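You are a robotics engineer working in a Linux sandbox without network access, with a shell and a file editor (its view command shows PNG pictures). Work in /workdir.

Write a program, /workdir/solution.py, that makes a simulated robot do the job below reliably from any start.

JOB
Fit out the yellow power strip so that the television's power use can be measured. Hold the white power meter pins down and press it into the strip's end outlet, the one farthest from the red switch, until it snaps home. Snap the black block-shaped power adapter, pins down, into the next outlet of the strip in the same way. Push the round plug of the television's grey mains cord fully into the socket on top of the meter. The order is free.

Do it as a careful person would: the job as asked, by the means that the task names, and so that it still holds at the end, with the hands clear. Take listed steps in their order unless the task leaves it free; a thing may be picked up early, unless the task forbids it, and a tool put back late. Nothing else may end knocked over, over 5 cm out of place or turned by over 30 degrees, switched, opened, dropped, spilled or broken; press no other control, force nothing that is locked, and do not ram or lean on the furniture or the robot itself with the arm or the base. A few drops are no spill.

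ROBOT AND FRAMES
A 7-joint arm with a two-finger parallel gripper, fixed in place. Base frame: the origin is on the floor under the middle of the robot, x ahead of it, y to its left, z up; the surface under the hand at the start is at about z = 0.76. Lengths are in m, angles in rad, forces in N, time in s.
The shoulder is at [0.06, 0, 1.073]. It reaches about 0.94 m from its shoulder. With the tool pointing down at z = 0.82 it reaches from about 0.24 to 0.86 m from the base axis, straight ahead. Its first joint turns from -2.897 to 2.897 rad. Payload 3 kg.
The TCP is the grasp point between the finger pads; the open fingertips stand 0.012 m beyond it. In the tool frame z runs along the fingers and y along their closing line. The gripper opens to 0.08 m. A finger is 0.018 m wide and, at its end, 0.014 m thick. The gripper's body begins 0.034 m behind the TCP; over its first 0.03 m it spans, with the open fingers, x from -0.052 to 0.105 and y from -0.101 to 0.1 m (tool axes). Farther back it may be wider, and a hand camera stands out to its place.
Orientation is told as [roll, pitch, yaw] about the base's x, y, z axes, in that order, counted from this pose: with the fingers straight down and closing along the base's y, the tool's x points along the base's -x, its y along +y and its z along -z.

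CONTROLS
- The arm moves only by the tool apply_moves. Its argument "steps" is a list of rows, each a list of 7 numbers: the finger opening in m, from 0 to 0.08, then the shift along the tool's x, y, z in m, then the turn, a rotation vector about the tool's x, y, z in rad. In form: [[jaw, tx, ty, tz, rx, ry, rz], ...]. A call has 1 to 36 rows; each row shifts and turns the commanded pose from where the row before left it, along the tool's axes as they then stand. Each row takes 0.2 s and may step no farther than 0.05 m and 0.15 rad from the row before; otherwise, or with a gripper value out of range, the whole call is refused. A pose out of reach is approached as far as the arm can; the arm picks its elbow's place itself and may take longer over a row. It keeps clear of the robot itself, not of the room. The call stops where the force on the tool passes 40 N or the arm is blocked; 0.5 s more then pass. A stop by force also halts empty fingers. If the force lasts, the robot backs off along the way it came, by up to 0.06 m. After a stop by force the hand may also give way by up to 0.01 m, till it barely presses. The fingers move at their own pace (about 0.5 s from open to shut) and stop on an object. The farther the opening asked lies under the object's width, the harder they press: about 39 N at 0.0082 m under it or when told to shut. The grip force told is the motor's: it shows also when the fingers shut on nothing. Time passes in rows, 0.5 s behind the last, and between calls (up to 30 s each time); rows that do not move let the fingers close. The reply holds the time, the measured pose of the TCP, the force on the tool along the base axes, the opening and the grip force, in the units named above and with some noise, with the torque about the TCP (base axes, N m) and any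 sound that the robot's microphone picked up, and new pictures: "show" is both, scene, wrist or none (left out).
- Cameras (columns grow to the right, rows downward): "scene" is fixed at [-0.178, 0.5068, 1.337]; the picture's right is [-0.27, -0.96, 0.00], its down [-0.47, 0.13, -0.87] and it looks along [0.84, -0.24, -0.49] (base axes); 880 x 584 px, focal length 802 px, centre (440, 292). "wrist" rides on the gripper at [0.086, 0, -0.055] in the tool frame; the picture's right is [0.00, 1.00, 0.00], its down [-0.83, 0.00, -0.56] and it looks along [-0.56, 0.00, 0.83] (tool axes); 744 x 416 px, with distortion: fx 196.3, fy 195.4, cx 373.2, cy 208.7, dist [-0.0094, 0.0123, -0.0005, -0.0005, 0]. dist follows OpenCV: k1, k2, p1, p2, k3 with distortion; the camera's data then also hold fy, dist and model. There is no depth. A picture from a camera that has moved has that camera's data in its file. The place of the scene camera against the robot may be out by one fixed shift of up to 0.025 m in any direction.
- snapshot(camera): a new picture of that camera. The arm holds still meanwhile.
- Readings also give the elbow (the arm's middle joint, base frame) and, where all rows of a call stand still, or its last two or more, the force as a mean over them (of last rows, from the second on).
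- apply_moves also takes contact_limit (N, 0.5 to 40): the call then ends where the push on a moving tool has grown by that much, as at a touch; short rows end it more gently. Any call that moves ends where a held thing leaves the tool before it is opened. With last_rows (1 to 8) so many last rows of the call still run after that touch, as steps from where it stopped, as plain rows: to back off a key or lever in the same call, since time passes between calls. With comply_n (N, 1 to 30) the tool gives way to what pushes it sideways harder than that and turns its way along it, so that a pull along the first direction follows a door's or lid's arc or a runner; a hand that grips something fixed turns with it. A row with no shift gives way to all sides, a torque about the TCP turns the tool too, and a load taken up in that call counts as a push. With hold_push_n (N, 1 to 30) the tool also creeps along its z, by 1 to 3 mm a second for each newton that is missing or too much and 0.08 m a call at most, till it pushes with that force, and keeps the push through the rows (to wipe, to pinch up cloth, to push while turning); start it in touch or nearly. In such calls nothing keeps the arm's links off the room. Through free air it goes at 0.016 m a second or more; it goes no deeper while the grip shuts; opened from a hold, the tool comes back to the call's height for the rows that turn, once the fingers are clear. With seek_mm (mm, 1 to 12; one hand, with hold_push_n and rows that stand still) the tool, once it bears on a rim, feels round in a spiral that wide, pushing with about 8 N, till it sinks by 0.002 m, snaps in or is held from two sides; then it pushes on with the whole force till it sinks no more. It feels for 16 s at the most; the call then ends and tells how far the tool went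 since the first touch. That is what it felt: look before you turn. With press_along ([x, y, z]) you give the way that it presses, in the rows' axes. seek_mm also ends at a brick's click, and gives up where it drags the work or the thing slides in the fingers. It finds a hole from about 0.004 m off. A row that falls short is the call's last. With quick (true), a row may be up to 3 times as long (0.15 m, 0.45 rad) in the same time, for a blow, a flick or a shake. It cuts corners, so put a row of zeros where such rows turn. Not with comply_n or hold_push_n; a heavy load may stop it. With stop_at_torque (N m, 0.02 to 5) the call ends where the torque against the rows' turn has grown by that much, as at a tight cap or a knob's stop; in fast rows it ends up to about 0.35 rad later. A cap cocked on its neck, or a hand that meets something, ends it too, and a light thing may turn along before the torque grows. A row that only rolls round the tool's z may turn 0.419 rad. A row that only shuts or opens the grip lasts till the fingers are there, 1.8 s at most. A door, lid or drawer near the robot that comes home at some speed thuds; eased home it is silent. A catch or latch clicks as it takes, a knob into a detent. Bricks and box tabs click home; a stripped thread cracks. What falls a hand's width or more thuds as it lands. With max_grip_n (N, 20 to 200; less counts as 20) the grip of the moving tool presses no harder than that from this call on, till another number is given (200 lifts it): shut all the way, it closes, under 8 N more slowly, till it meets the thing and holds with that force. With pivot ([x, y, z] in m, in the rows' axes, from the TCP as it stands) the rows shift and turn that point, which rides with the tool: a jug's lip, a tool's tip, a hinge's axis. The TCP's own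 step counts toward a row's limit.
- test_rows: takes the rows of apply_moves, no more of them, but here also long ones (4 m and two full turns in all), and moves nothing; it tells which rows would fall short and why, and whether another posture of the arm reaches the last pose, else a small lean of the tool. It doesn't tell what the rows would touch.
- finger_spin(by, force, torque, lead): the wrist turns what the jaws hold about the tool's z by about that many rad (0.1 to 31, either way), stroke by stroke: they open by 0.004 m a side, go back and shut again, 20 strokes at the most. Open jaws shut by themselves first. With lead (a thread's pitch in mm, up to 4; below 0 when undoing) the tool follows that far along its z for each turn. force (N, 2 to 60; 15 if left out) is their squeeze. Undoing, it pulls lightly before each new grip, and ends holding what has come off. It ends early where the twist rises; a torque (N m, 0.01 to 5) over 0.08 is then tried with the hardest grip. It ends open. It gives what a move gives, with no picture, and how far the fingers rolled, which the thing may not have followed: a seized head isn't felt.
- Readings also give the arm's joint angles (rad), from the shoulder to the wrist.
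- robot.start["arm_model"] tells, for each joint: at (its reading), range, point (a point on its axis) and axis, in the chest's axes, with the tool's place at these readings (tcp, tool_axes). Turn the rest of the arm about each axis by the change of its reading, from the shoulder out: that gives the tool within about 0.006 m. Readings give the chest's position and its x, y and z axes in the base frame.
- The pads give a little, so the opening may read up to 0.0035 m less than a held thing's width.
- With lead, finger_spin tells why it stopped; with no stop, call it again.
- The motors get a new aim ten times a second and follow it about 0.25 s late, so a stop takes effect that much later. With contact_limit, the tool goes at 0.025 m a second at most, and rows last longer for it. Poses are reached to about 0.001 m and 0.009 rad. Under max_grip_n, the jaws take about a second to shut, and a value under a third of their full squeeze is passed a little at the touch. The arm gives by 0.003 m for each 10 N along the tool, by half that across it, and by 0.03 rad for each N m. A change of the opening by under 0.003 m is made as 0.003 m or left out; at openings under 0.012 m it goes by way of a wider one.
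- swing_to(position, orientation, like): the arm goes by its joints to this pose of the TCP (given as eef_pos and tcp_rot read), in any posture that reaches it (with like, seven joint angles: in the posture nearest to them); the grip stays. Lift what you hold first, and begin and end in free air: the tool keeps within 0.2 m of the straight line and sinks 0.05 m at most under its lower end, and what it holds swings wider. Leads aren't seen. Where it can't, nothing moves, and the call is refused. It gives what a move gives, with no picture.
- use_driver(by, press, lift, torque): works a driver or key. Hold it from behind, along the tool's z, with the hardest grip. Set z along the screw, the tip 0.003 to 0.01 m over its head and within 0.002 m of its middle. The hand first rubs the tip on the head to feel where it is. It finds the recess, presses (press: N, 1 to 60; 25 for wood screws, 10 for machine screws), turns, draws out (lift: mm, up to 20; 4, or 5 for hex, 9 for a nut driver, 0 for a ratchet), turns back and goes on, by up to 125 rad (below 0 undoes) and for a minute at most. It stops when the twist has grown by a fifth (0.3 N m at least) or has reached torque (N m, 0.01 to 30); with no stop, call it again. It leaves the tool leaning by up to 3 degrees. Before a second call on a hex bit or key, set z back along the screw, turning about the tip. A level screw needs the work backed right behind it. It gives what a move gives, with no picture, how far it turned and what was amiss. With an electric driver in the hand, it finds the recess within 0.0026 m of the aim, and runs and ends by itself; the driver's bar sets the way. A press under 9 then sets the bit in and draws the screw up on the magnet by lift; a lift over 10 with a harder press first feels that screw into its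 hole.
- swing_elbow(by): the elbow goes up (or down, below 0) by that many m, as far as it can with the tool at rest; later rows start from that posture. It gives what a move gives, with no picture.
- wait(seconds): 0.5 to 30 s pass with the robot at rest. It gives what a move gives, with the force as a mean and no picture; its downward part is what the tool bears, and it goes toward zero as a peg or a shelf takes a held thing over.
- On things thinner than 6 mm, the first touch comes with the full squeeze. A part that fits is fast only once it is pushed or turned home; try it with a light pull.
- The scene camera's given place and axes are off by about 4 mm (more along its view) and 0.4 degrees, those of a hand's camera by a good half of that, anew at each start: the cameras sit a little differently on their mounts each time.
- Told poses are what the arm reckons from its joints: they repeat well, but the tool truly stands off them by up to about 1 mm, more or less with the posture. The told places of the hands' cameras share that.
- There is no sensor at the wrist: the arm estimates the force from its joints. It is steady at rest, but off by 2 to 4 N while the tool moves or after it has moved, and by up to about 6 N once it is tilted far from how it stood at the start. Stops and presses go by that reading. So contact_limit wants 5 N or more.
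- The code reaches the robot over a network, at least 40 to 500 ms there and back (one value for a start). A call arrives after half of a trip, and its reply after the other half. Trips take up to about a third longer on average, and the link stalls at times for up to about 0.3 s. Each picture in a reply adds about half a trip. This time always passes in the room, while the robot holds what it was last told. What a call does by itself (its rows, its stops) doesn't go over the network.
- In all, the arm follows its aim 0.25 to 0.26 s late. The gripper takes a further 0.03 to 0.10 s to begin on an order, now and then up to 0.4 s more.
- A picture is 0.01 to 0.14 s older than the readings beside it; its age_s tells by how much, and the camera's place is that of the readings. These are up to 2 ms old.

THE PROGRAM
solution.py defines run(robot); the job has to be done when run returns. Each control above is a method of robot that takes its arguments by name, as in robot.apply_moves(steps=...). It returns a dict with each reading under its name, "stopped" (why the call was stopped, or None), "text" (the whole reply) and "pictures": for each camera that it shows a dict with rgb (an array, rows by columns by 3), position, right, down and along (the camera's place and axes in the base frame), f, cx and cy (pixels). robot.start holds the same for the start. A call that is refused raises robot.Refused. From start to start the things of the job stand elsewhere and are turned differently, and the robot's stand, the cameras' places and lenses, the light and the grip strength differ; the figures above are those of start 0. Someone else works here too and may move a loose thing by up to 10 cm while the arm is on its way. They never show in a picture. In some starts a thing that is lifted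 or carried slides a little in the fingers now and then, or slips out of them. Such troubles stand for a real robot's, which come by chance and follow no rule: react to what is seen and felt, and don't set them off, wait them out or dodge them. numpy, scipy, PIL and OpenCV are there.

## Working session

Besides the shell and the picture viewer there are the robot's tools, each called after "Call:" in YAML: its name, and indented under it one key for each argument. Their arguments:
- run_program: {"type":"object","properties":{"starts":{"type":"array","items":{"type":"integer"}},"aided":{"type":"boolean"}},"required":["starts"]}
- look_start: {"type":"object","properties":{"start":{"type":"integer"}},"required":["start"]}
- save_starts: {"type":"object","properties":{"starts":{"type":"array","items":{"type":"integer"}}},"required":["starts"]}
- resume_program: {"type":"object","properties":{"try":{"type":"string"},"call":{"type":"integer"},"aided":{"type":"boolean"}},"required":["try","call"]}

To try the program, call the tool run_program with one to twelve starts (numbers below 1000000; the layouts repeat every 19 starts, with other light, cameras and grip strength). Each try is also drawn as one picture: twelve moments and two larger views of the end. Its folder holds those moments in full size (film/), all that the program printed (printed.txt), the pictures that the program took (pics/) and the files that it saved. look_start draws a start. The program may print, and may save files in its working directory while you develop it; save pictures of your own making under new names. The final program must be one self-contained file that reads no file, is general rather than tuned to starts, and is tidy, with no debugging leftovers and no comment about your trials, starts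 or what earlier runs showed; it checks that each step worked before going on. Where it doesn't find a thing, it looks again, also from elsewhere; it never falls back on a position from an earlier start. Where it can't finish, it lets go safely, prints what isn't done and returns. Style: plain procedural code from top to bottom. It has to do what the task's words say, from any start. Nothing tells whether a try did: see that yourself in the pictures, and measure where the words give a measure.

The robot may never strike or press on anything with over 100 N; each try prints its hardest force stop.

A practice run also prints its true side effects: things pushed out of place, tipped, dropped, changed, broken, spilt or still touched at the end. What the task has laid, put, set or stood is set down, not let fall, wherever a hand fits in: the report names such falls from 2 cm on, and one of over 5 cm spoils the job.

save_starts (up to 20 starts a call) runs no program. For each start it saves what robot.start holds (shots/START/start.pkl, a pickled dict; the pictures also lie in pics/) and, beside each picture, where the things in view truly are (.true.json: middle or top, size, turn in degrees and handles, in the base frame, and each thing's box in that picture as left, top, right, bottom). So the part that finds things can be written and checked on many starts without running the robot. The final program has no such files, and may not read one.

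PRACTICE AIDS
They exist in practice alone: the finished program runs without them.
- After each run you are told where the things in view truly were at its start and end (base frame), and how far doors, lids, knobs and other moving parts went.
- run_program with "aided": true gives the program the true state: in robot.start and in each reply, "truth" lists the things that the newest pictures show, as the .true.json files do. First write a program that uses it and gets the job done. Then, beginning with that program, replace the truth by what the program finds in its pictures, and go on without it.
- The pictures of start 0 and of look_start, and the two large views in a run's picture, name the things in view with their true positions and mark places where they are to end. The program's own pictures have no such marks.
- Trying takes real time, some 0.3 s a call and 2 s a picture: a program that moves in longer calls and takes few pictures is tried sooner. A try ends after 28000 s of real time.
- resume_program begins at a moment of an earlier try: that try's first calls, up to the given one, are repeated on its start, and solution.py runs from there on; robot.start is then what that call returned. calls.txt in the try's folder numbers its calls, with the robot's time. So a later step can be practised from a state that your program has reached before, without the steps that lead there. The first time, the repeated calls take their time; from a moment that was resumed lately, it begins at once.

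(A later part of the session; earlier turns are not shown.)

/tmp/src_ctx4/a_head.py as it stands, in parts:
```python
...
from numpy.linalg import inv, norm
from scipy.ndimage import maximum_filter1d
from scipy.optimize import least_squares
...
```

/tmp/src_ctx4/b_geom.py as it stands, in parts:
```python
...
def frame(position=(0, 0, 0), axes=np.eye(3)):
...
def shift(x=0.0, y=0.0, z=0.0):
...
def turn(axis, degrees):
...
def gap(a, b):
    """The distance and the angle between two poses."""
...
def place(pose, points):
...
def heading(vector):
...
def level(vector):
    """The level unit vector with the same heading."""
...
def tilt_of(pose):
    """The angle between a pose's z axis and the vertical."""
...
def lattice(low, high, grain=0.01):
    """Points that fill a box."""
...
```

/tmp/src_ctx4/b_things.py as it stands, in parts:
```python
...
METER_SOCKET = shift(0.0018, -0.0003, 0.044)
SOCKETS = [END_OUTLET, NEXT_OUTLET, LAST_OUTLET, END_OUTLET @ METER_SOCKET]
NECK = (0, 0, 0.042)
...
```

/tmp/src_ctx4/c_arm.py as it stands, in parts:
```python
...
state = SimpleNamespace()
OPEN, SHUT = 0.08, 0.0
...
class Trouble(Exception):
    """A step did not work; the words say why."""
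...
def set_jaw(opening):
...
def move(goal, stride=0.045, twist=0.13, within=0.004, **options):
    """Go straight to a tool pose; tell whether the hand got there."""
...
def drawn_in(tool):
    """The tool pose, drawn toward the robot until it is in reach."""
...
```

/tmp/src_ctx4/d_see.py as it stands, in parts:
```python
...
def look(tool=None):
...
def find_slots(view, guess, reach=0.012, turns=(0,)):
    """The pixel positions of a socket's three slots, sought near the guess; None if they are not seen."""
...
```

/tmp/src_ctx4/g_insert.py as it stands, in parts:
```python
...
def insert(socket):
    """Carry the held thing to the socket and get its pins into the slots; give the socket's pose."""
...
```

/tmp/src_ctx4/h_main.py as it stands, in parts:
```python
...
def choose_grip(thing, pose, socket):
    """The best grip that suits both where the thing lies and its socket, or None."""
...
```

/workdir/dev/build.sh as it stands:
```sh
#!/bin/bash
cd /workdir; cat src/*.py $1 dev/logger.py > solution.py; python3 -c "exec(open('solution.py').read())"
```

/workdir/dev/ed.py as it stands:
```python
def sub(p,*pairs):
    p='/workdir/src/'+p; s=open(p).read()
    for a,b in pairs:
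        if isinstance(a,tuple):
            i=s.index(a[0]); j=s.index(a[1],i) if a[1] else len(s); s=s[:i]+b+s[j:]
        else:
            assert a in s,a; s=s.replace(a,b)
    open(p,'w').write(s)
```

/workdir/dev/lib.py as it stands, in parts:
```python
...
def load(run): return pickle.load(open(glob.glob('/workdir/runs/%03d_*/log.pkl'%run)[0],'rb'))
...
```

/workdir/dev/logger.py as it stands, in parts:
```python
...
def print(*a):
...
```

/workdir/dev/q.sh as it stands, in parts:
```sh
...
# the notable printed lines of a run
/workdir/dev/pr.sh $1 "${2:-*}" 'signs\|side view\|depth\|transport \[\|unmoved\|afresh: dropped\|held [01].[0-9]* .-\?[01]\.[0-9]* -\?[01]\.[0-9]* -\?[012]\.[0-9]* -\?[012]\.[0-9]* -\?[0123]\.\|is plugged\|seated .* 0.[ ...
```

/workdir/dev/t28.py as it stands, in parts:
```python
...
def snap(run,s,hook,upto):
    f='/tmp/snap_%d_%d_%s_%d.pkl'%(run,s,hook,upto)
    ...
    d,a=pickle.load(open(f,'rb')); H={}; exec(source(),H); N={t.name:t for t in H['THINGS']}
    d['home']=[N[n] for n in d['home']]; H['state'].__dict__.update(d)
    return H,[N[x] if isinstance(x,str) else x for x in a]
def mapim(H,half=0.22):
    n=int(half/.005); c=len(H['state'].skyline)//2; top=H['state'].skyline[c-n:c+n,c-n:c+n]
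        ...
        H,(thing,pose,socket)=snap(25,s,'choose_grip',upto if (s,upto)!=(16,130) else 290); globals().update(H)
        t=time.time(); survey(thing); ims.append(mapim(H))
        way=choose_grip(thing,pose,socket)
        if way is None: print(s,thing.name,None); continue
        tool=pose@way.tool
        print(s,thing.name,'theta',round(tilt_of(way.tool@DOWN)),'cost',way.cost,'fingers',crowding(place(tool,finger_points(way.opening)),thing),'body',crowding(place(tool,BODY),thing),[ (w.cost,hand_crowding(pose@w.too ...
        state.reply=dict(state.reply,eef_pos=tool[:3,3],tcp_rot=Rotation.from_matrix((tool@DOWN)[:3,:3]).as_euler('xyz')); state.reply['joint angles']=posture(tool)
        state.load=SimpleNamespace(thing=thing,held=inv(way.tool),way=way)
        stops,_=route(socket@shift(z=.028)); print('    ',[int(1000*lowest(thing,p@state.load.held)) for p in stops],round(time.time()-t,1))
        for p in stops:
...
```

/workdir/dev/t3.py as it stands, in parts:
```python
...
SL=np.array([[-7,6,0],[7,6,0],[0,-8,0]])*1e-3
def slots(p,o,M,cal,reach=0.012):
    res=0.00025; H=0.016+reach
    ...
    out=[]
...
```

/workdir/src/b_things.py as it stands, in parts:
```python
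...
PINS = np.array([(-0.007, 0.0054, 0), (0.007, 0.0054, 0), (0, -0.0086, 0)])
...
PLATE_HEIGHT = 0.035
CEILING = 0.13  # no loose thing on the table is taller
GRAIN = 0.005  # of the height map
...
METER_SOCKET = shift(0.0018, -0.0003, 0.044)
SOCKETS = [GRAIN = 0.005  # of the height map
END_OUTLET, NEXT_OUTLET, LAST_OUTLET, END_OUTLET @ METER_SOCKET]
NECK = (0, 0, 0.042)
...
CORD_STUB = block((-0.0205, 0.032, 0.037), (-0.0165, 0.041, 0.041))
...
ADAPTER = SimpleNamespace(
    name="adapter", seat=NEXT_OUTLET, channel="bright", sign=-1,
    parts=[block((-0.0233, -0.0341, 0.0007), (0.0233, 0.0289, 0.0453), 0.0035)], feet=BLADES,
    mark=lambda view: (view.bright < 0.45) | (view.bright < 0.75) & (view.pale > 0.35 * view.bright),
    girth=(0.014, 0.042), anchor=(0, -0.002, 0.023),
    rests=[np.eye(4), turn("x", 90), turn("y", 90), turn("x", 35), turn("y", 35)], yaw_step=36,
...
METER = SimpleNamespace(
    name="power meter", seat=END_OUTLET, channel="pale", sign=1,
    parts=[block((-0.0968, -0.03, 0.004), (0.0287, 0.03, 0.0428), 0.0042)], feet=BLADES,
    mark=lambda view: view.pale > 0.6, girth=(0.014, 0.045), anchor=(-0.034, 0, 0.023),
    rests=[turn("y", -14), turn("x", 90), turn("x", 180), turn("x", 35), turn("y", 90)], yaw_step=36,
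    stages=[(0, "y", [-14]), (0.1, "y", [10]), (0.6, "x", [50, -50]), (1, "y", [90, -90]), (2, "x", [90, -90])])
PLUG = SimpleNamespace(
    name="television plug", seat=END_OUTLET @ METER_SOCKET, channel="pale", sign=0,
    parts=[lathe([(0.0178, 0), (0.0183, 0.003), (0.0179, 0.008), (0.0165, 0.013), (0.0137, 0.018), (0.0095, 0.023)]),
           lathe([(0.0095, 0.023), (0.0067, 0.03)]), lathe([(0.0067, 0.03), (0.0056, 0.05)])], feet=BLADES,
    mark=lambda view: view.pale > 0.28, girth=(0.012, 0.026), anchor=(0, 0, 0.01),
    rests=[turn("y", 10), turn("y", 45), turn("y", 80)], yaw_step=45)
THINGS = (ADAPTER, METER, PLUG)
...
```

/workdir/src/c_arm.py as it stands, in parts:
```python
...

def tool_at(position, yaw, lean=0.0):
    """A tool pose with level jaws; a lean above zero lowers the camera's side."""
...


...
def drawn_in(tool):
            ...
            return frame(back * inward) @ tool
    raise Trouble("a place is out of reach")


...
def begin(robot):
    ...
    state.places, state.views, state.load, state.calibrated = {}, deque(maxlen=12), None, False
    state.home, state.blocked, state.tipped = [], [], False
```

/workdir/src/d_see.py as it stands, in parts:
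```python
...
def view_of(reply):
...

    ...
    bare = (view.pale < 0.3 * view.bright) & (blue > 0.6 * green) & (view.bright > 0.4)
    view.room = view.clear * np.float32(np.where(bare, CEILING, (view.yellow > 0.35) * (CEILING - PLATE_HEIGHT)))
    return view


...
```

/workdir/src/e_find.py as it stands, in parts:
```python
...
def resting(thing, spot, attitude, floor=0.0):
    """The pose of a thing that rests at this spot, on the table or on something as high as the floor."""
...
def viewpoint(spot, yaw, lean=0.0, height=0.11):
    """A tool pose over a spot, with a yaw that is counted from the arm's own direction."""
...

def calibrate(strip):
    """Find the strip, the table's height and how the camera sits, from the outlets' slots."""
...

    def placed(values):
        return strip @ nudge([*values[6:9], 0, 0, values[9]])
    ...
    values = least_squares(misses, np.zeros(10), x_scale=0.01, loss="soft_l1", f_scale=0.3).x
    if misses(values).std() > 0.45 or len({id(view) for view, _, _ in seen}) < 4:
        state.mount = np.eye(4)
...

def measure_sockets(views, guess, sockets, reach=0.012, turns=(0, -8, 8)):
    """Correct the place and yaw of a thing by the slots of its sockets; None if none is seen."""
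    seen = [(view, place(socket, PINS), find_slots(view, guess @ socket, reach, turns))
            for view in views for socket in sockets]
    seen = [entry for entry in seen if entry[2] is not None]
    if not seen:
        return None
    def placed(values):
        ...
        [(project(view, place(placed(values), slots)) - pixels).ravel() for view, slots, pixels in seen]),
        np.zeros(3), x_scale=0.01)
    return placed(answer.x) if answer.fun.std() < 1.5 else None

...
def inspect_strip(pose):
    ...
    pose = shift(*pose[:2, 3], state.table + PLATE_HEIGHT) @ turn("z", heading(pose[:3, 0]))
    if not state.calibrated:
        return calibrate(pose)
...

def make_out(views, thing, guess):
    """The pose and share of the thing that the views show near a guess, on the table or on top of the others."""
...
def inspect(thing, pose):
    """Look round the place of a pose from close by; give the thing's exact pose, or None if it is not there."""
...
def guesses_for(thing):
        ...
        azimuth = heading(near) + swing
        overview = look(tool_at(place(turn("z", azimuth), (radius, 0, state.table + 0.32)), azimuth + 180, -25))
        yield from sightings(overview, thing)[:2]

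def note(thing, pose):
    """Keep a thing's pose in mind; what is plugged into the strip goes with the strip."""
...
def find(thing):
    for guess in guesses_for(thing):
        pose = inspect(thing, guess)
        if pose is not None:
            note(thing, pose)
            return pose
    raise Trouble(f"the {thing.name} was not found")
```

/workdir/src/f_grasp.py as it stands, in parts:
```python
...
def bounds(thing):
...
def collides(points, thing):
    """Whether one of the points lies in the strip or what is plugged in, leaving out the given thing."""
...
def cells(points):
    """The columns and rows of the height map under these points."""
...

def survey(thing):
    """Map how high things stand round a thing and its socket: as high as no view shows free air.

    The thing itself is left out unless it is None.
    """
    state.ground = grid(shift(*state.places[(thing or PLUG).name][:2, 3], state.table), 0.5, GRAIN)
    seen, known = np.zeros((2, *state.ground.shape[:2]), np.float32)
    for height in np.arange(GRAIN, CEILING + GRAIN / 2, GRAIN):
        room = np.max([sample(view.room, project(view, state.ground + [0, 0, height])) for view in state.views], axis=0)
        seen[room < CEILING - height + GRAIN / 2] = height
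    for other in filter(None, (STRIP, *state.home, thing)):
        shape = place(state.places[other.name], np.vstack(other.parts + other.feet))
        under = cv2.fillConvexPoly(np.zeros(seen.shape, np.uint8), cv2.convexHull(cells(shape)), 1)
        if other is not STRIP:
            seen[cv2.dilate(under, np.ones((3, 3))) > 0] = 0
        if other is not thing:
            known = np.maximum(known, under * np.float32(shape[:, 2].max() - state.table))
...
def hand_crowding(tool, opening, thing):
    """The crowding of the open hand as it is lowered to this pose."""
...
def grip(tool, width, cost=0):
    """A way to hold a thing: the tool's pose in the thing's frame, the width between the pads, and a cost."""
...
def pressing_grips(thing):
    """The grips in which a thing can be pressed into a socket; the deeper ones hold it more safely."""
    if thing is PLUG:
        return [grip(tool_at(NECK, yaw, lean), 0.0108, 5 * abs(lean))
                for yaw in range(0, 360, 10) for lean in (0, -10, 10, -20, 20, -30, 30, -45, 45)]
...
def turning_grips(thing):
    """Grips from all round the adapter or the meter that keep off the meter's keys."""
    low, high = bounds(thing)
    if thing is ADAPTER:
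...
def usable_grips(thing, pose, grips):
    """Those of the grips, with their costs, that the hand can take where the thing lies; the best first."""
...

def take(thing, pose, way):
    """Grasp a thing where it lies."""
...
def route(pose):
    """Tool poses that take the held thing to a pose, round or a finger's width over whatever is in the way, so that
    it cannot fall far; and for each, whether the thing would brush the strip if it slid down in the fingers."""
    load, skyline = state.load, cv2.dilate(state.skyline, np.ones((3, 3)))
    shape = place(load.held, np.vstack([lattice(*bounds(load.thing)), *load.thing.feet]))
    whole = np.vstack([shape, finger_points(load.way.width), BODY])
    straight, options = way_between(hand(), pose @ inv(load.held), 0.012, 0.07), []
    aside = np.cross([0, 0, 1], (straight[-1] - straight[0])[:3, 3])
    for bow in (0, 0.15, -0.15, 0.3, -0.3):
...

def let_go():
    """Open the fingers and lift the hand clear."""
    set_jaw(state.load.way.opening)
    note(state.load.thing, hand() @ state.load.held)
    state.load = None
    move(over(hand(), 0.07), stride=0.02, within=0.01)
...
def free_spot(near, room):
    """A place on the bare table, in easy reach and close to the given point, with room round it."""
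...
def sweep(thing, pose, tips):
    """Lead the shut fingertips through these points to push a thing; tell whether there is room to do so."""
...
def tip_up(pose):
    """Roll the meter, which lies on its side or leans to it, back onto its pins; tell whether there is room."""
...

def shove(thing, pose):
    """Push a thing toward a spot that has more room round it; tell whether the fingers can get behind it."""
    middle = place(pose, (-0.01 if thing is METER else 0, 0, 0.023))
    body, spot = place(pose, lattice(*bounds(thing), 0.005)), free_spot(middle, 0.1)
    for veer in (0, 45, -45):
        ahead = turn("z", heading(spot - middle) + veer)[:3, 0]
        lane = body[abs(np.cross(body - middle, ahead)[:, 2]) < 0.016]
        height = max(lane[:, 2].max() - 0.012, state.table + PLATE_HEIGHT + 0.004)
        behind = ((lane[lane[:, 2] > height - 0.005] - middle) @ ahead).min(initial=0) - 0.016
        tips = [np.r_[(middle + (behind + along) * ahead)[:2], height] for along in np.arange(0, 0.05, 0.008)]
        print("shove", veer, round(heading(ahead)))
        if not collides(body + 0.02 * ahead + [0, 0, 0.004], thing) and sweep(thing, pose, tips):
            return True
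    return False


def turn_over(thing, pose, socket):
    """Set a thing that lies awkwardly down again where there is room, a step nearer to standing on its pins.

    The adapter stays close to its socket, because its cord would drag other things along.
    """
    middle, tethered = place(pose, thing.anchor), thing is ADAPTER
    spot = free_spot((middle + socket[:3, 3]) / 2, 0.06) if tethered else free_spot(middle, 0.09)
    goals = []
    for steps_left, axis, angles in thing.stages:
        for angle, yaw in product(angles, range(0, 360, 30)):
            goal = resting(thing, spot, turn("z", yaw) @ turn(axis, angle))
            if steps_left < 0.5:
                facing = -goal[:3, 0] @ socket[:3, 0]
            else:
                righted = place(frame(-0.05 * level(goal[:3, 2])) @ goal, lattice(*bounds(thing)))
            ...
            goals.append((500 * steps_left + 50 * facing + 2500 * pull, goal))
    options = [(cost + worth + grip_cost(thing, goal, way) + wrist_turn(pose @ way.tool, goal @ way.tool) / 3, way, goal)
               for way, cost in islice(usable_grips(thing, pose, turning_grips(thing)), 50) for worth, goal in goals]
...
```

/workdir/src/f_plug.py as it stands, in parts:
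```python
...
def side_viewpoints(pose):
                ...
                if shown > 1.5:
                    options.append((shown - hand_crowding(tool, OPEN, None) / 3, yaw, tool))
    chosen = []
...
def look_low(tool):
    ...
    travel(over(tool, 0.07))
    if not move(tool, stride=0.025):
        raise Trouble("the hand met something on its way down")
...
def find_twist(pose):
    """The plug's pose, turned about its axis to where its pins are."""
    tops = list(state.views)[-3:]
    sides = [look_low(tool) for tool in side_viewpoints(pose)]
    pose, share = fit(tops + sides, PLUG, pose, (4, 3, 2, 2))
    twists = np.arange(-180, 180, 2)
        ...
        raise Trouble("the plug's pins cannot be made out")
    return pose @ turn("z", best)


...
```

View /workdir/v/a.png

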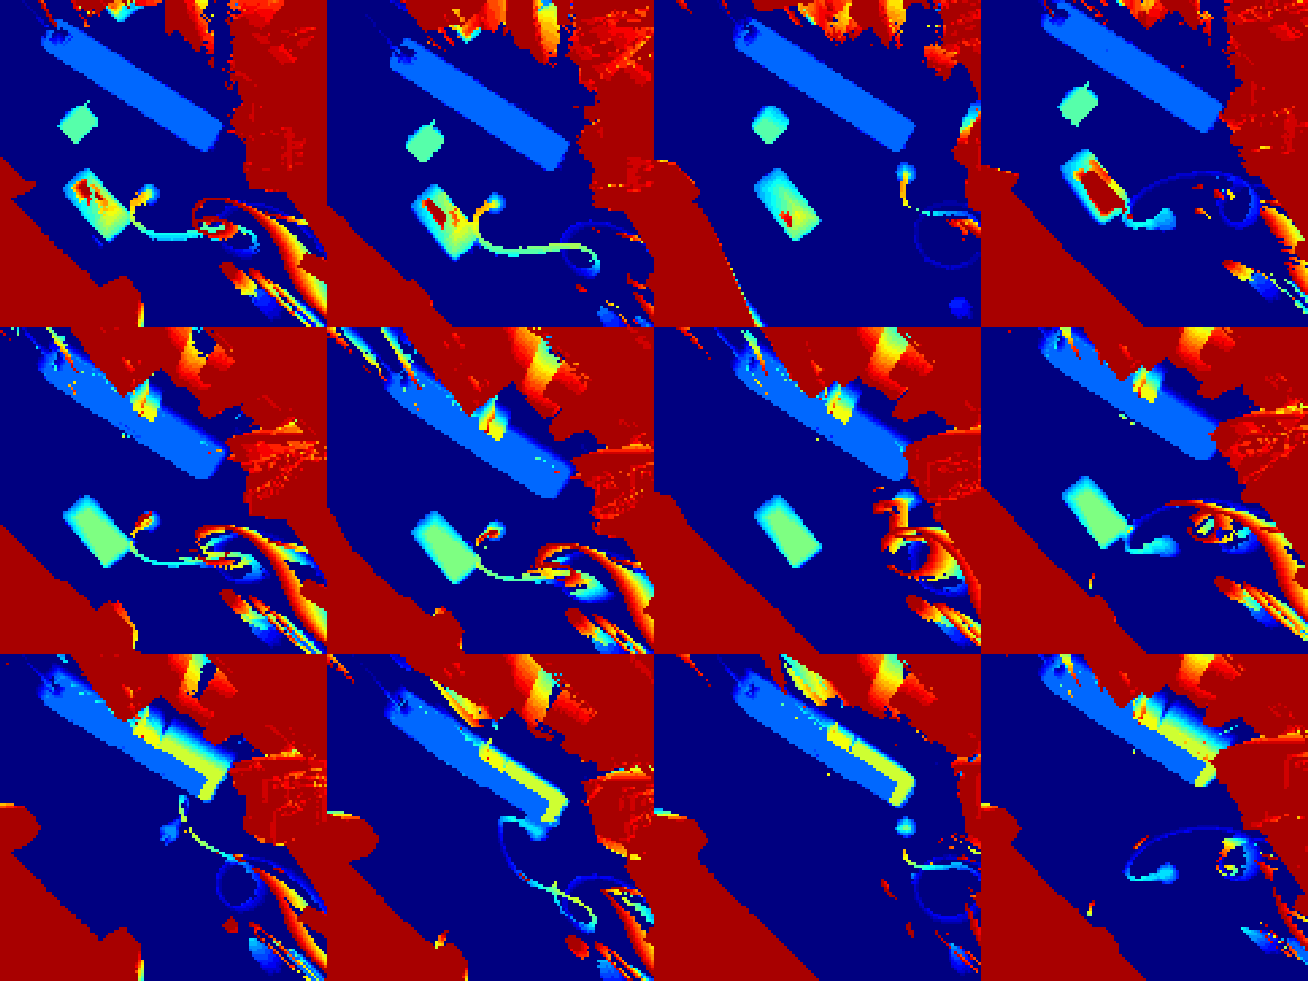

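```bash
cd /workdir; python3 - <<'E'
import sys; sys.path.insert(0,'/workdir/dev')
from ed import sub
sub('b_things.py',('SOCKETS = [GRAIN = 0.005  # of the height map\nEND','SOCKETS = [END'))
E
cd dev; time python3 t28.py
```

```text
10 adapter theta 0 cost 0 fingers 0 body 0 [(0, np.int64(0)), (40, np.int64(0)), (80, np.int64(0)), (80, np.int64(7)), (30, np.int64(0)), (70, np.int64(0)), (110, np.int64(0)), (110, np.int64(0))]
     [44, 48, 52, 52, 52, 52, 46, 46, 47, 48, 48, 48, 48] 0.4
16 adapter theta 0 cost 0 fingers 0 body 0 [(0, np.int64(0)), (40, np.int64(0)), (80, np.int64(0)), (80, np.int64(0)), (30, np.int64(0)), (70, np.int64(0)), (110, np.int64(0)), (110, np.int64(0))]
     [44, 48, 52, 52, 52, 52, 46, 46, 47, 48, 48, 48, 48] 0.4
9 adapter theta 0 cost 0 fingers 0 body 0 [(0, np.int64(0)), (40, np.int64(0)), (80, np.int64(0)), (80, np.int64(2)), (30, np.int64(0)), (70, np.int64(0)), (110, np.int64(2)), (110, np.int64(0))]
     [44, 48, 52, 52, 52, 52, 52, 46, 47, 48, 48, 48, 48] 0.4
13 adapter theta 0 cost 0 fingers 0 body 0 [(0, np.int64(0)), (40, np.int64(0)), (80, np.int64(0)), (80, np.int64(1)), (30, np.int64(0)), (70, np.int64(0)), (110, np.int64(1)), (110, np.int64(0))]
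     [44, 48, 52, 13, 24, 28, 32, 31, 40, 44, 48, 48, 48] 0.3
4 adapter theta 0 cost 0 fingers 0 body 0 [(0, np.int64(0)), (40, np.int64(0)), (80, np.int64(0)), (80, np.int64(2)), (30, np.int64(0)), (70, np.int64(0)), (110, np.int64(2)), (110, np.int64(0))]
     [44, 48, 52, 52, 52, 52, 46, 46, 47, 48, 48, 49, 49] 0.3
10 power meter theta 18 cost 80 fingers 7 body 5 [(0, np.int64(39)), (40, np.int64(31)), (80, np.int64(12)), (80, np.int64(49)), (100, np.int64(39)), (140, np.int64(31)), (180, np.int64(49)), (180, np.int64(12))]
     [128, 131, 137, 139, 142, 135, 136, 134, 133, 127, 126, 126, 125, 101, 81, 73, 96, 120, 122, 124, 125] 0.2
16 power meter theta 18 cost 80 fingers 25 body 5 [(0, np.int64(64)), (40, np.int64(57)), (80, np.int64(30)), (80, np.int64(54)), (100, np.int64(64)), (140, np.int64(57)), (180, np.int64(54)), (180, np.int64(30))]
     [118, 122, 131, 135, 137, 129, 128, 128, 128, 127, 126, 126, 124, 93, 80, 76, 105, 118, 120, 137, 139] 0.2
9 power meter theta 0 cost 0 fingers 0 body 0 [(0, np.int64(0)), (40, np.int64(0)), (80, np.int64(0)), (80, np.int64(0)), (100, np.int64(0)), (140, np.int64(0)), (180, np.int64(0)), (180, np.int64(0))]
     [11, 14, 14, 14, 13, 12, 49, 52, 54, 54, 128, 130, 133, 133, 131, 130, 129, 128, 127, 125, 137, 139] 0.2
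13 power meter theta 0 cost 0 fingers 0 body 0 [(0, np.int64(0)), (40, np.int64(0)), (80, np.int64(0)), (80, np.int64(0)), (100, np.int64(0)), (140, np.int64(0)), (180, np.int64(0)), (180, np.int64(0))]
     [11, 14, 15, 16, 48, 51, 53, 53, 53, 54, 104, 128, 130, 132, 131, 130, 129, 128, 126, 125, 137, 139] 0.2
4 power meter theta 0 cost 0 fingers 0 body 0 [(0, np.int64(0)), (40, np.int64(0)), (80, np.int64(0)), (80, np.int64(0)), (100, np.int64(0)), (140, np.int64(0)), (180, np.int64(0)), (180, np.int64(0))]
     [11, 14, 14, 13, 12, 34, 44, 66, 68, 70, 90, 128, 130, 132, 131, 132, 135, 137, 137, 132, 137, 139] 0.2
10 television plug None
16 television plug None
9 television plug theta 0 cost 0 fingers 0 body 0 []
     [36, 70, 74, 78, 78, 78, 82, 86, 91, 91, 92, 92, 92, 92, 92, 92, 92, 92, 92, 92, 92, 92] 0.5
13 television plug theta 0 cost 0 fingers 1 body 1 []
     [72, 75, 78, 79, 80, 81, 82, 81, 84, 85, 87, 88, 89, 90, 92, 91, 93, 91, 94, 95, 97, 97, 98, 96, 96, 98, 96, 95, 88, 70, 63, 44, 44, 46, 48, 63, 83, 96, 106, 108, 123, 125, 127, 129, 128, 128, 128, 128, 128, 128, 128, 128, 127, 89, 89, 89] 0.5
4 television plug theta 45 cost 225 fingers 0 body 0 []
     [29, 32, 18, 18, 18, 83, 91, 94, 96, 96, 99, 97, 95, 98, 100, 107, 120, 124, 129, 134, 137, 139, 140, 139, 135, 135, 134, 134, 130, 130, 130, 107, 106, 86, 69, 62, 67, 73, 80, 87, 94, 97, 110, 116, 116, 117, 112, 116, 130, 131, 133, 132, 131, 128, 126, 125, 124, 90, 90] 0.4
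real	1m29.898s
user	1m27.736s
sys	0m3.904s
```

```bash
cd /workdir/dev; python3 - <<'E'
s=open('t28.py').read()
s=s.replace("        t=time.time(); survey","        addviews(H,25,s,upto)\n        t=time.time(); survey")
s=s.replace("def mapim","""def addviews(H,run,s,upto):
    L=pickle.load(open('/workdir/runs/%03d_start%d/log.pkl'%(run,s),'rb')); R=[r for w,k,r in L if 'is_seated' in w and r.get('pictures')]
    for r in {10:[],75:R[:3],130:R[3:6]}[upto]: H['state'].views.append(H['view_of'](r))
def mapim""")
open('t28.py','w').write(s)
E
time python3 t28.py | grep -v 'adapter\|^ *\[44' | sed 's/np.int64//g' | cut -c1-200
```

```text
10 power meter theta 0 cost 0 fingers 2 body 10 [(0, (12)), (40, (11)), (80, (4)), (80, (22)), (100, (12)), (140, (11)), (180, (22)), (180, (4))]
     [113, 116, 119, 120, 119, 118, 117, 116, 114, 110, 110, 91, 88, 79, 81, 80, 79, 77, 76, 75, 74] 0.3
16 power meter theta 0 cost 0 fingers 14 body 13 [(0, (27)), (40, (25)), (80, (16)), (80, (32)), (100, (27)), (140, (25)), (180, (32)), (180, (16))]
     [108, 111, 114, 112, 110, 109, 107, 106, 105, 99, 91, 78, 80, 82, 81, 80, 79, 78, 76, 75, 74] 0.3
9 power meter theta 0 cost 0 fingers 0 body 0 [(0, (0)), (40, (0)), (80, (0)), (80, (0)), (100, (0)), (140, (0)), (180, (0)), (180, (0))]
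     [11, 14, 14, 14, 13, 12, 12, 12, 12, 12, 12, 15, 17, 76, 78, 81, 79, 78, 117, 119, 122, 122] 0.3
13 power meter theta 0 cost 0 fingers 0 body 0 [(0, (0)), (40, (0)), (80, (0)), (80, (0)), (100, (0)), (140, (0)), (180, (0)), (180, (0))]
     [11, 14, 14, 13, 12, 12, 12, 12, 12, 12, 12, 12, 51, 76, 78, 81, 79, 78, 117, 120, 122, 122] 0.3
4 power meter theta 0 cost 0 fingers 0 body 0 [(0, (0)), (40, (0)), (80, (0)), (80, (0)), (100, (0)), (140, (0)), (180, (0)), (180, (0))]
     [11, 14, 14, 13, 12, 12, 12, 12, 12, 12, 12, 36, 51, 76, 78, 80, 79, 78, 117, 119, 122, 122] 0.3
10 television plug None
16 television plug None
9 television plug theta 0 cost 0 fingers 0 body 0 []
     [36, 70, 74, 78, 78, 78, 82, 86, 91, 91, 92, 92, 92, 92, 92, 92, 92, 92, 92, 92, 92, 92] 0.6
13 television plug theta 0 cost 0 fingers 0 body 1 []
     [72, 75, 77, 78, 79, 34, 37, 38, 40, 40, 40, 41, 42, 44, 46, 47, 47, 49, 52, 54, 55, 55, 56, 55, 55, 57, 55, 54, 47, 35, 16, 11, 11, 11, 17, 33, 64, 66, 68, 81, 83, 85, 86, 87, 89, 89, 89, 89, 89
4 television plug theta 45 cost 225 fingers 0 body 0 []
     [29, 32, 18, 18, 18, 19, 19, 19, 19, 19, 20, 20, 20, 20, 21, 23, 24, 25, 27, 28, 28, 28, 27, 27, 26, 23, 23, 21, 21, 20, 18, 17, 18, 14, 12, 11, 11, 11, 10, 10, 10, 10, 10, 10, 13, 44, 57, 70, 72
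real	0m7.547s
user	0m6.813s
sys	0m0.980s
```

View /workdir/v/a.png

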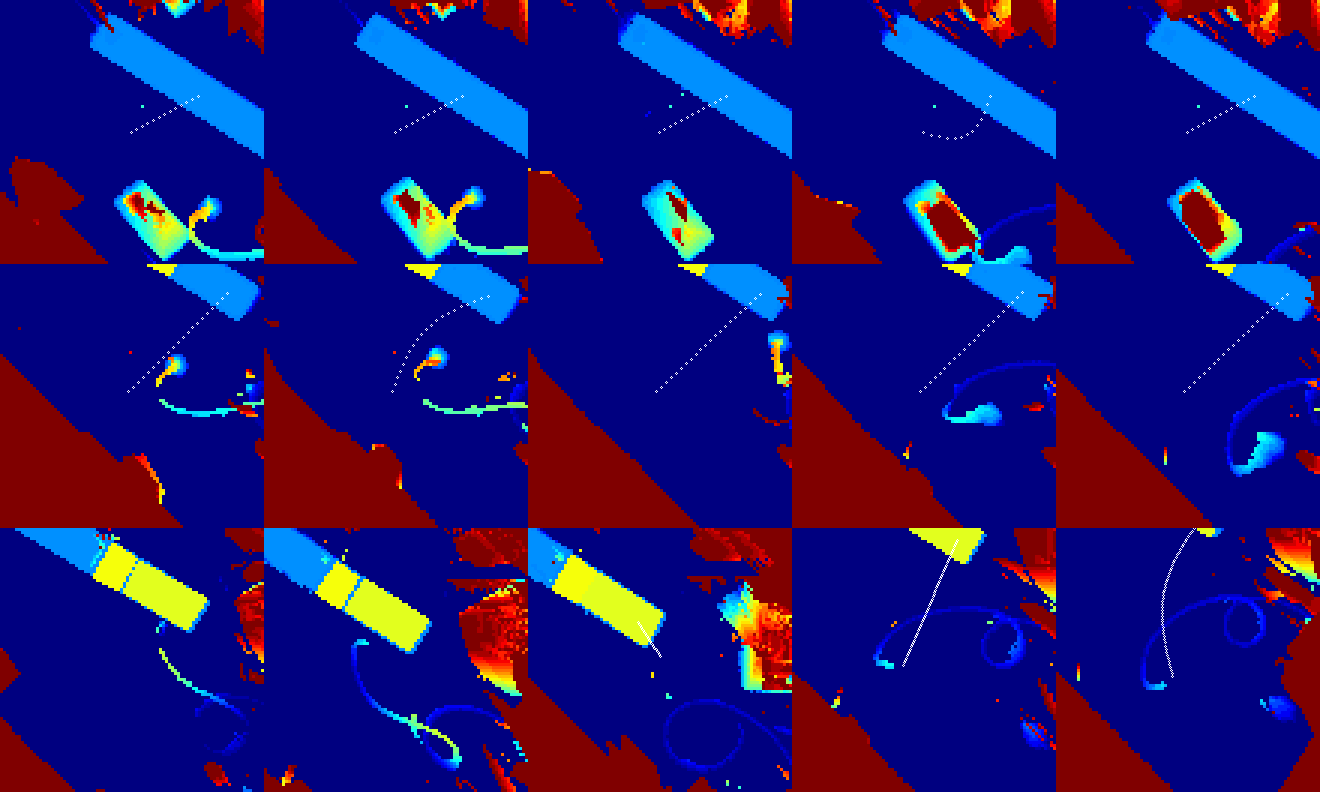

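```bash
cd /workdir; cat > /tmp/e.py <<'E'
import sys; sys.path.insert(0,'/workdir/dev')
from ed import sub
sub('a_head.py',('import maximum_filter1d','import maximum_filter1d, rank_filter'))
sub('d_see.py',('''    view.room = view.clear * np.float32(np.where(bare, CEILING, (view.yellow > 0.35) * (CEILING - PLATE_HEIGHT)))
''','''    room = np.where(bare, CEILING, (view.yellow > 0.35) * (CEILING - PLATE_HEIGHT))
    view.room = cv2.erode(np.float32(view.clear * room), np.ones((3, 3)))
'''))
sub('e_find.py',(('def calibrate(strip):','    def placed(values):'),'''def calibrate(views, strip):
    """Find the strip, the table's height and how the camera sits, from the outlets' slots."""
    seen = slots_in(views, strip, SOCKETS[:2], 0.016, (0,))
    if len({id(view) for view, _, _ in seen}) < 4:
        return None

'''),
 (' > 0.45 or len({id(view) for view, _, _ in seen}) < 4:',' > 0.45:'),
 ('def calibrate(','''def slots_in(views, guess, sockets, reach, turns):
    """For each socket of a thing that a view shows: the view, the slots in the thing's frame, and their pixels."""
    seen = [(view, place(socket, PINS), find_slots(view, guess @ socket, reach, turns))
            for view in views for socket in sockets]
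    return [entry for entry in seen if entry[2] is not None]


def calibrate('''),
 ('''    seen = [(view, place(socket, PINS), find_slots(view, guess @ socket, reach, turns))
            for view in views for socket in sockets]
    seen = [entry for entry in seen if entry[2] is not None]
''','''    seen = slots_in(views, guess, sockets, reach, (0, -8, 8))
'''),('reach=0.012, turns=(0, -8, 8)):','reach=0.012):'),
 ('''        np.zeros(3), x_scale=0.01)
    return placed(answer.x) if answer.fun.std() < 1.5 else None''','''        np.zeros(3), x_scale=0.01, loss="soft_l1", f_scale=0.5)
    return placed(answer.x) if np.median(abs(answer.fun)) < 1 else None'''),
 (('    if not state.calibrated:','def make_out'),'''    views = [look(viewpoint(place(pose, (along, 0, 0)), yaw, lean, 0.1))
             for along, yaw, lean in ((-0.12, 170, -20), (-0.06, 100, 0), (-0.12, 30, -15), (-0.02, 10, 20), (-0.06, -80, 0))]
    return measure_sockets(views, pose, SOCKETS, 0.016) if state.calibrated else calibrate(views, pose)


'''),
 ('''        pose = inspect(thing, guess)
        if pose is not None:''','''        try:
            pose = inspect(thing, guess)
        except OutOfReach:
            continue
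        if pose is not None:'''),
 ('''        overview = look(tool_at(place(turn("z", azimuth), (radius, 0, state.table + 0.32)), azimuth + 180, -25))
''','''        overview = look(drawn_in(tool_at(place(turn("z", azimuth), (radius, 0, state.table + 0.32)), azimuth + 180, -25)))
'''))
sub('c_arm.py',('def tool_at(','''class OutOfReach(Trouble):
    pass


def tool_at('''),('raise Trouble("a place is out','raise OutOfReach("a place is out'),
 ('state.home, state.blocked, state.tipped = [], [], False','state.home, state.blocked, state.remedy = [], [], None'))
sub('f_grasp.py',
 ('    for other in filter(None','    seen = np.minimum(seen, rank_filter(seen, -2, size=3))\n    for other in filter(None'),
 ('''    aside = np.cross(''','''    for end in place(straight[0], whole), place(straight[-1], whole):
        underside = np.ones_like(skyline)
        np.minimum.at(underside, tuple(cells(end).T[::-1]), np.maximum(end[:, 2] - state.table, 0))
        skyline = np.minimum(skyline, cv2.erode(underside, np.ones((3, 3))))
    aside = np.cross('''),
 ('''    """Grips from all round the adapter or the meter that keep off the meter's keys."""
''','''    """Grips from all round a thing that keep off the meter's keys."""
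    if thing is PLUG:
        return [grip(tool_at((0, 0, 0.005), yaw, lean), 0.036) for yaw in range(0, 360, 15) for lean in range(0, 115, 10)]
'''),
 (('def shove(','def turn_over'),'''def shove(thing, pose):
    """Push a thing toward a spot that has more room round it; tell whether the fingers can get behind it."""
    middle = place(pose, (-0.01 if thing is METER else 0, 0, thing.anchor[2]))
    body, spot = place(pose, lattice(*bounds(thing), 0.005)), free_spot(middle, 0.1)
    for veer in (0, 45, -45, 90, -90):
        ahead = turn("z", heading(spot - middle) + veer)[:3, 0]
        lane = body[abs(np.cross(body - middle, ahead)[:, 2]) < 0.016]
        height = middle[2] - 0.004 if thing is PLUG else max(lane[:, 2].max() - 0.012, state.table + PLATE_HEIGHT + 0.004)
        behind = ((lane[lane[:, 2] > height - 0.005] - middle) @ ahead).min(initial=0) - 0.016
        tips = [np.r_[(middle + (behind + along) * ahead)[:2], height] for along in np.arange(0, 0.05, 0.008)]
        print("shove", veer, round(heading(ahead)))
        if not collides(middle[None] + 0.035 * ahead, thing) and sweep(thing, pose, tips):
            return True
    return False


def stage_cost(thing, pose, goal, steps_left, socket):
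    """How far from ready a thing would be if it were set down in the goal pose."""
    if thing is PLUG:
        return 500 * steps_left + 2 * gap(pose, goal)[1]
    if steps_left < 0.5:
        facing = -goal[:3, 0] @ socket[:3, 0]
    else:
        righted = place(frame(-0.05 * level(goal[:3, 2])) @ goal, lattice(*bounds(thing)))
        facing = goal[:3, 2] @ level(goal[:3, 3]) + 6 * collides(righted, thing)
    pull = (thing is ADAPTER) * norm(place(goal, CORD_STUB[0]) - place(socket, CORD_STUB[0]))
    return 500 * steps_left + 50 * facing + 2500 * pull


'''),
 (('    middle, tethered = place','    options = [(cost + worth'),'''    middle = place(pose, thing.anchor)
    spot = free_spot((middle + socket[:3, 3]) / 2, 0.06) if thing is ADAPTER else free_spot(middle, 0.09)
    if thing is PLUG:
        pose = frame(pose[:3, 3]) @ turn("z", heading(pose[:3, 2])) @ turn("y", tilt_of(pose))
    goals = [(steps_left, resting(thing, spot, turn("z", heading(pose[:3, 0]) + yaw) @ turn(axis, angle)))
             for steps_left, axis, angles in thing.stages for angle in angles for yaw in range(0, 360, 30)]
    goals = [(stage_cost(thing, pose, goal, steps_left, socket), goal) for steps_left, goal in goals]
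'''))
sub('b_things.py',('''turn("y", 80)], yaw_step=45)''','''turn("y", 80), turn("y", 107)], yaw_step=45,
    stages=[(0, "y", [0]), (0.3, "y", [20]), (0.7, "y", [45]), (1.2, "y", [70]), (2, "y", [105])])'''))
sub('f_plug.py',
 ('options.append((shown - hand_crowding(tool, OPEN, None) / 3, yaw, tool))','options.append((shown - 2 * hand_crowding(shift(z=-0.005) @ tool, OPEN, None), yaw, tool))'),
 ('if not move(tool, stride=0.025):','if not move(tool, contact_limit=8):'),
 ('    tops = list(state.views)[-3:]\n','    tops = list(state.views)[-3:]\n    survey(None)\n'),
 ('''    return pose @ turn("z", best)
''','''    note(PLUG, pose @ turn("z", best))
    return pose @ turn("z", best)
'''))
sub('h_main.py',
 ('''            let_go()
    state.load = None
''','''            let_go()
    state.load = None
    if load is not None:
        set_jaw(load.way.opening)
'''),
 (('    if thing is PLUG:\n        pose = find_twist','    take(thing, pose, way)'),'''    survey(thing)
    if thing is PLUG and np.isfinite(depth):
        pose = socket @ shift(z=depth)
    elif thing is PLUG and any(usable_grips(PLUG, pose, pressing_grips(PLUG))):
        pose = find_twist(pose)
        survey(PLUG)
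    way = choose_grip(thing, pose, socket)
    tried, state.remedy = state.remedy, None
    crowded = way and thing is not PLUG and np.isinf(depth) and hand_crowding(pose @ way.tool, way.opening, thing) > 8
    if way is None or crowded and tried is not turn_over:
        leans = thing is METER and abs(pose[2, 1]) > 0.4 and pose[2, 2] > (0.3 if tried is tip_up else -0.3)
        state.remedy = tip_up if leans and tip_up(pose) else turn_over
        if state.remedy is turn_over:
            turn_over(thing, pose, socket)
        return False
'''))
E
python3 /tmp/e.py; cd dev; python3 - <<'E'
s=open('t28.py').read()
s=s.replace("    d['home']=[N[n]","    for v in d['views']: v.room=cv2.erode(v.room,np.ones((3,3)))\n    d['home']=[N[n]")
s=s.replace("        if way is None: print(s,thing.name,None); continue\n","""        goal=socket@shift(z=.028)
        if way is None or thing is METER and hand_crowding(pose@way.tool,way.opening,thing)>8:
            box=[]; H['take']=lambda t,p,w:box.extend([p,w]); H['set_down']=box.append; H['let_go']=lambda:0; H['shove']=lambda *a:print('SHOVE') or 1
            turn_over(thing,pose,socket)
            if not box: continue
            pose,way,goal=box; goal=shift(z=.01)@goal
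""").replace("route(socket@shift(z=.028))","route(goal)").replace(",[ (w.cost,hand_crowding(pose@w.tool,w.opening,thing)) for w in pressing_grips(thing)[:8] if thing is not PLUG]","")
open('t28.py','w').write(s)
E
time python3 t28.py | cut -c1-170
```

```text
10 adapter theta 0 cost 0 fingers 0 body 0
     [10, 13, 13, 44, 48, 52, 54, 47, 41, 44, 48, 48, 48] 0.4
16 adapter theta 0 cost 0 fingers 0 body 0
     [49, 53, 57, 52, 47, 51, 28, 40, 44, 48, 48, 48, 48] 0.4
9 adapter theta 0 cost 0 fingers 0 body 0
     [49, 53, 57, 43, 47, 51, 30, 40, 44, 48, 48, 48, 48] 0.5
13 adapter theta 0 cost 0 fingers 0 body 0
     [10, 13, 13, 13, 24, 28, 32, 31, 40, 44, 48, 48, 48] 0.4
4 adapter theta 0 cost 0 fingers 2 body 0
     [44, 48, 52, 38, 42, 46, 37, 41, 44, 48, 48, 49, 49] 0.4
turn over -8 15 -> 14 [0.356 0.35  0.761] lean 14
10 power meter theta 0 cost 0 fingers 2 body 2
     [11, 14, 59, 69, 70, 72, 34, 21, 21] 0.9
turn over -2 15 -> 14 [0.382 0.325 0.76 ] lean 14
16 power meter theta 0 cost 0 fingers 3 body 3
     [19, 22, 25, 16, 14] 0.9
9 power meter theta 0 cost 0 fingers 0 body 0
     [11, 14, 14, 14, 13, 12, 12, 12, 12, 12, 12, 28, 36, 76, 78, 81, 79, 78, 77, 76, 75, 64] 0.3
13 power meter theta 0 cost 0 fingers 0 body 0
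     [11, 14, 14, 13, 20, 22, 24, 12, 12, 12, 12, 21, 24, 76, 78, 81, 79, 78, 77, 66, 62, 60] 0.3
4 power meter theta 0 cost 0 fingers 0 body 0
     [11, 14, 14, 13, 12, 12, 12, 12, 12, 12, 12, 36, 51, 76, 78, 80, 79, 78, 77, 63, 63, 64] 0.3
turn over 1030 107 -> 105 [0.45  0.37  0.761] lean 5
10 television plug theta 110 cost 0 fingers 0 body 5
     [22, 24, 24, 24, 23, 23] 0.4
SHOVE
9 television plug theta 0 cost 0 fingers 0 body 0
     [10, 14, 55, 69, 74, 78, 78, 77, 82, 86, 91, 92, 92, 92, 92, 92, 92, 92, 92, 92, 92, 92] 0.7
13 television plug theta 0 cost 0 fingers 2 body 1
     [11, 54, 55, 56, 54, 50, 51, 53, 62, 64, 65, 53, 49, 45, 47, 49, 48, 52, 54, 56, 57, 58, 56, 56, 57, 57, 55, 54, 52, 35, 33, 14, 11, 16, 22, 33, 64, 66, 68, 81, 83, 
4 television plug theta 45 cost 225 fingers 0 body 0
     [14, 17, 18, 18, 18, 19, 19, 19, 19, 19, 20, 20, 20, 20, 20, 19, 20, 24, 26, 28, 23, 23, 25, 26, 27, 29, 30, 30, 29, 28, 28, 26, 26, 26, 27, 25, 25, 25, 10, 10, 10, 
real	0m10.262s
user	0m8.993s
sys	0m1.433s
```

View /workdir/v/a.png

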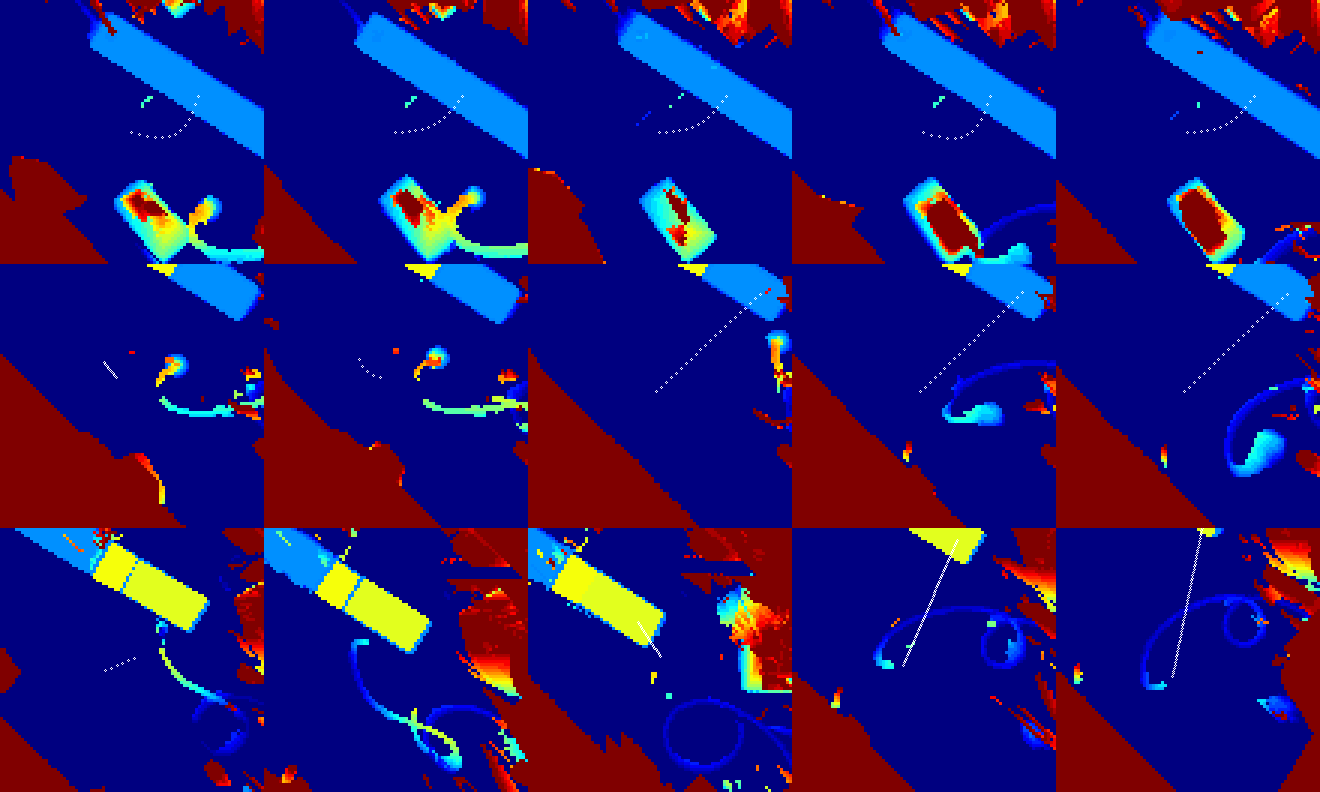

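```bash
cd /workdir; cat > /tmp/e.py <<'E'
import sys; sys.path.insert(0,'/workdir/dev')
from ed import sub
sub('f_grasp.py',
 ('''    load, skyline = state.load, cv2.dilate(state.skyline, np.ones((3, 3)))
''','''    load, patch = state.load, np.ones((3, 3))
    without_cords = cv2.morphologyEx(state.skyline, cv2.MORPH_OPEN, patch)
    skyline = cv2.dilate(state.skyline if load.thing is METER else without_cords, patch)
'''),('cv2.erode(underside, np.ones((3, 3)))','cv2.erode(underside, patch)'),
 ('for lean in range(0, 115, 10)]','for lean in range(-110, 115, 10)]'),
 ('''        facing = -goal[:3, 0] @ socket[:3, 0]
''','''        facing = hand_crowding(goal @ pressing_grips(thing)[0].tool, OPEN, thing) / 10 - goal[:3, 0] @ socket[:3, 0]
'''),('else free_spot(middle, 0.09)','else free_spot(middle, 0.12)'))
E
python3 /tmp/e.py; cd dev; sed -i "s/H\['shove'\]=lambda \*a:print('SHOVE') or 1/H['travel']=lambda t:1\/0/; s/^            turn_over(thing,pose,socket)/            try: turn_over(thing,pose,socket)\n            except (ZeroDivisionError,Trouble) as e: print(e)/" t28.py; time python3 t28.py | cut -c1-130
```

```text
10 adapter theta 0 cost 0 fingers 0 body 0
     [10, 13, 13, 23, 27, 31, 40, 43, 47, 48, 48, 48, 48] 0.4
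16 adapter theta 0 cost 0 fingers 0 body 0
     [10, 13, 13, 19, 24, 28, 40, 44, 48, 48, 48, 48, 48] 0.4
9 adapter theta 0 cost 0 fingers 0 body 0
     [9, 13, 13, 13, 24, 28, 39, 43, 47, 48, 48, 48, 48] 0.5
13 adapter theta 0 cost 0 fingers 0 body 0
     [10, 13, 13, 19, 24, 28, 40, 44, 48, 48, 48, 48, 48] 0.4
4 adapter theta 0 cost 0 fingers 2 body 0
     [9, 14, 14, 14, 24, 28, 40, 44, 48, 48, 48, 49, 49] 0.4
turn over -13 15 -> 14 [0.336 0.38  0.761] lean 14
10 power meter theta 0 cost 0 fingers 2 body 2
     [17, 19, 22, 19, 17, 13, 13] 0.9
turn over -1 15 -> 14 [0.362 0.355 0.76 ] lean 14
16 power meter theta 0 cost 0 fingers 3 body 3
     [26, 27, 29, 14, 12, 12, 12, 12] 0.9
9 power meter theta 0 cost 0 fingers 0 body 0
     [11, 14, 14, 14, 13, 12, 12, 12, 12, 12, 12, 28, 36, 76, 78, 81, 79, 78, 77, 76, 75, 64] 0.3
13 power meter theta 0 cost 0 fingers 0 body 0
     [11, 14, 14, 13, 20, 22, 24, 12, 12, 12, 12, 21, 24, 76, 78, 81, 79, 78, 77, 66, 62, 60] 0.3
4 power meter theta 0 cost 0 fingers 0 body 0
     [11, 14, 14, 13, 12, 12, 12, 12, 12, 12, 12, 36, 51, 76, 78, 80, 79, 78, 77, 63, 63, 64] 0.3
turn over 1031 107 -> 105 [0.42  0.37  0.761] lean 5
10 television plug theta 110 cost 0 fingers 0 body 5
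     [22, 23, 23, 23, 23, 23, 23, 22] 0.4
shove 0 -157
shove 45 -112
shove -45 158
shove 90 -67
shove -90 113
there is no way to take hold of the television plug
9 television plug theta 0 cost 0 fingers 0 body 0
     [10, 14, 55, 69, 74, 78, 78, 77, 82, 86, 91, 92, 92, 92, 92, 92, 92, 92, 92, 92, 92, 92] 0.7
13 television plug theta 0 cost 0 fingers 2 body 1
     [11, 13, 16, 17, 18, 19, 20, 12, 12, 11, 11, 11, 11, 11, 11, 11, 11, 11, 11, 11, 11, 11, 11, 11, 11, 11, 11, 11, 11, 11, 11, 
4 television plug theta 45 cost 225 fingers 0 body 0
     [14, 17, 18, 18, 18, 19, 19, 19, 19, 19, 20, 20, 20, 20, 20, 19, 19, 19, 19, 18, 18, 18, 17, 17, 16, 16, 15, 15, 14, 13, 13, 
real	0m9.772s
user	0m8.912s
sys	0m1.164s
```

```bash
cd /workdir; dev/build.sh
```

```text
(no output)
```

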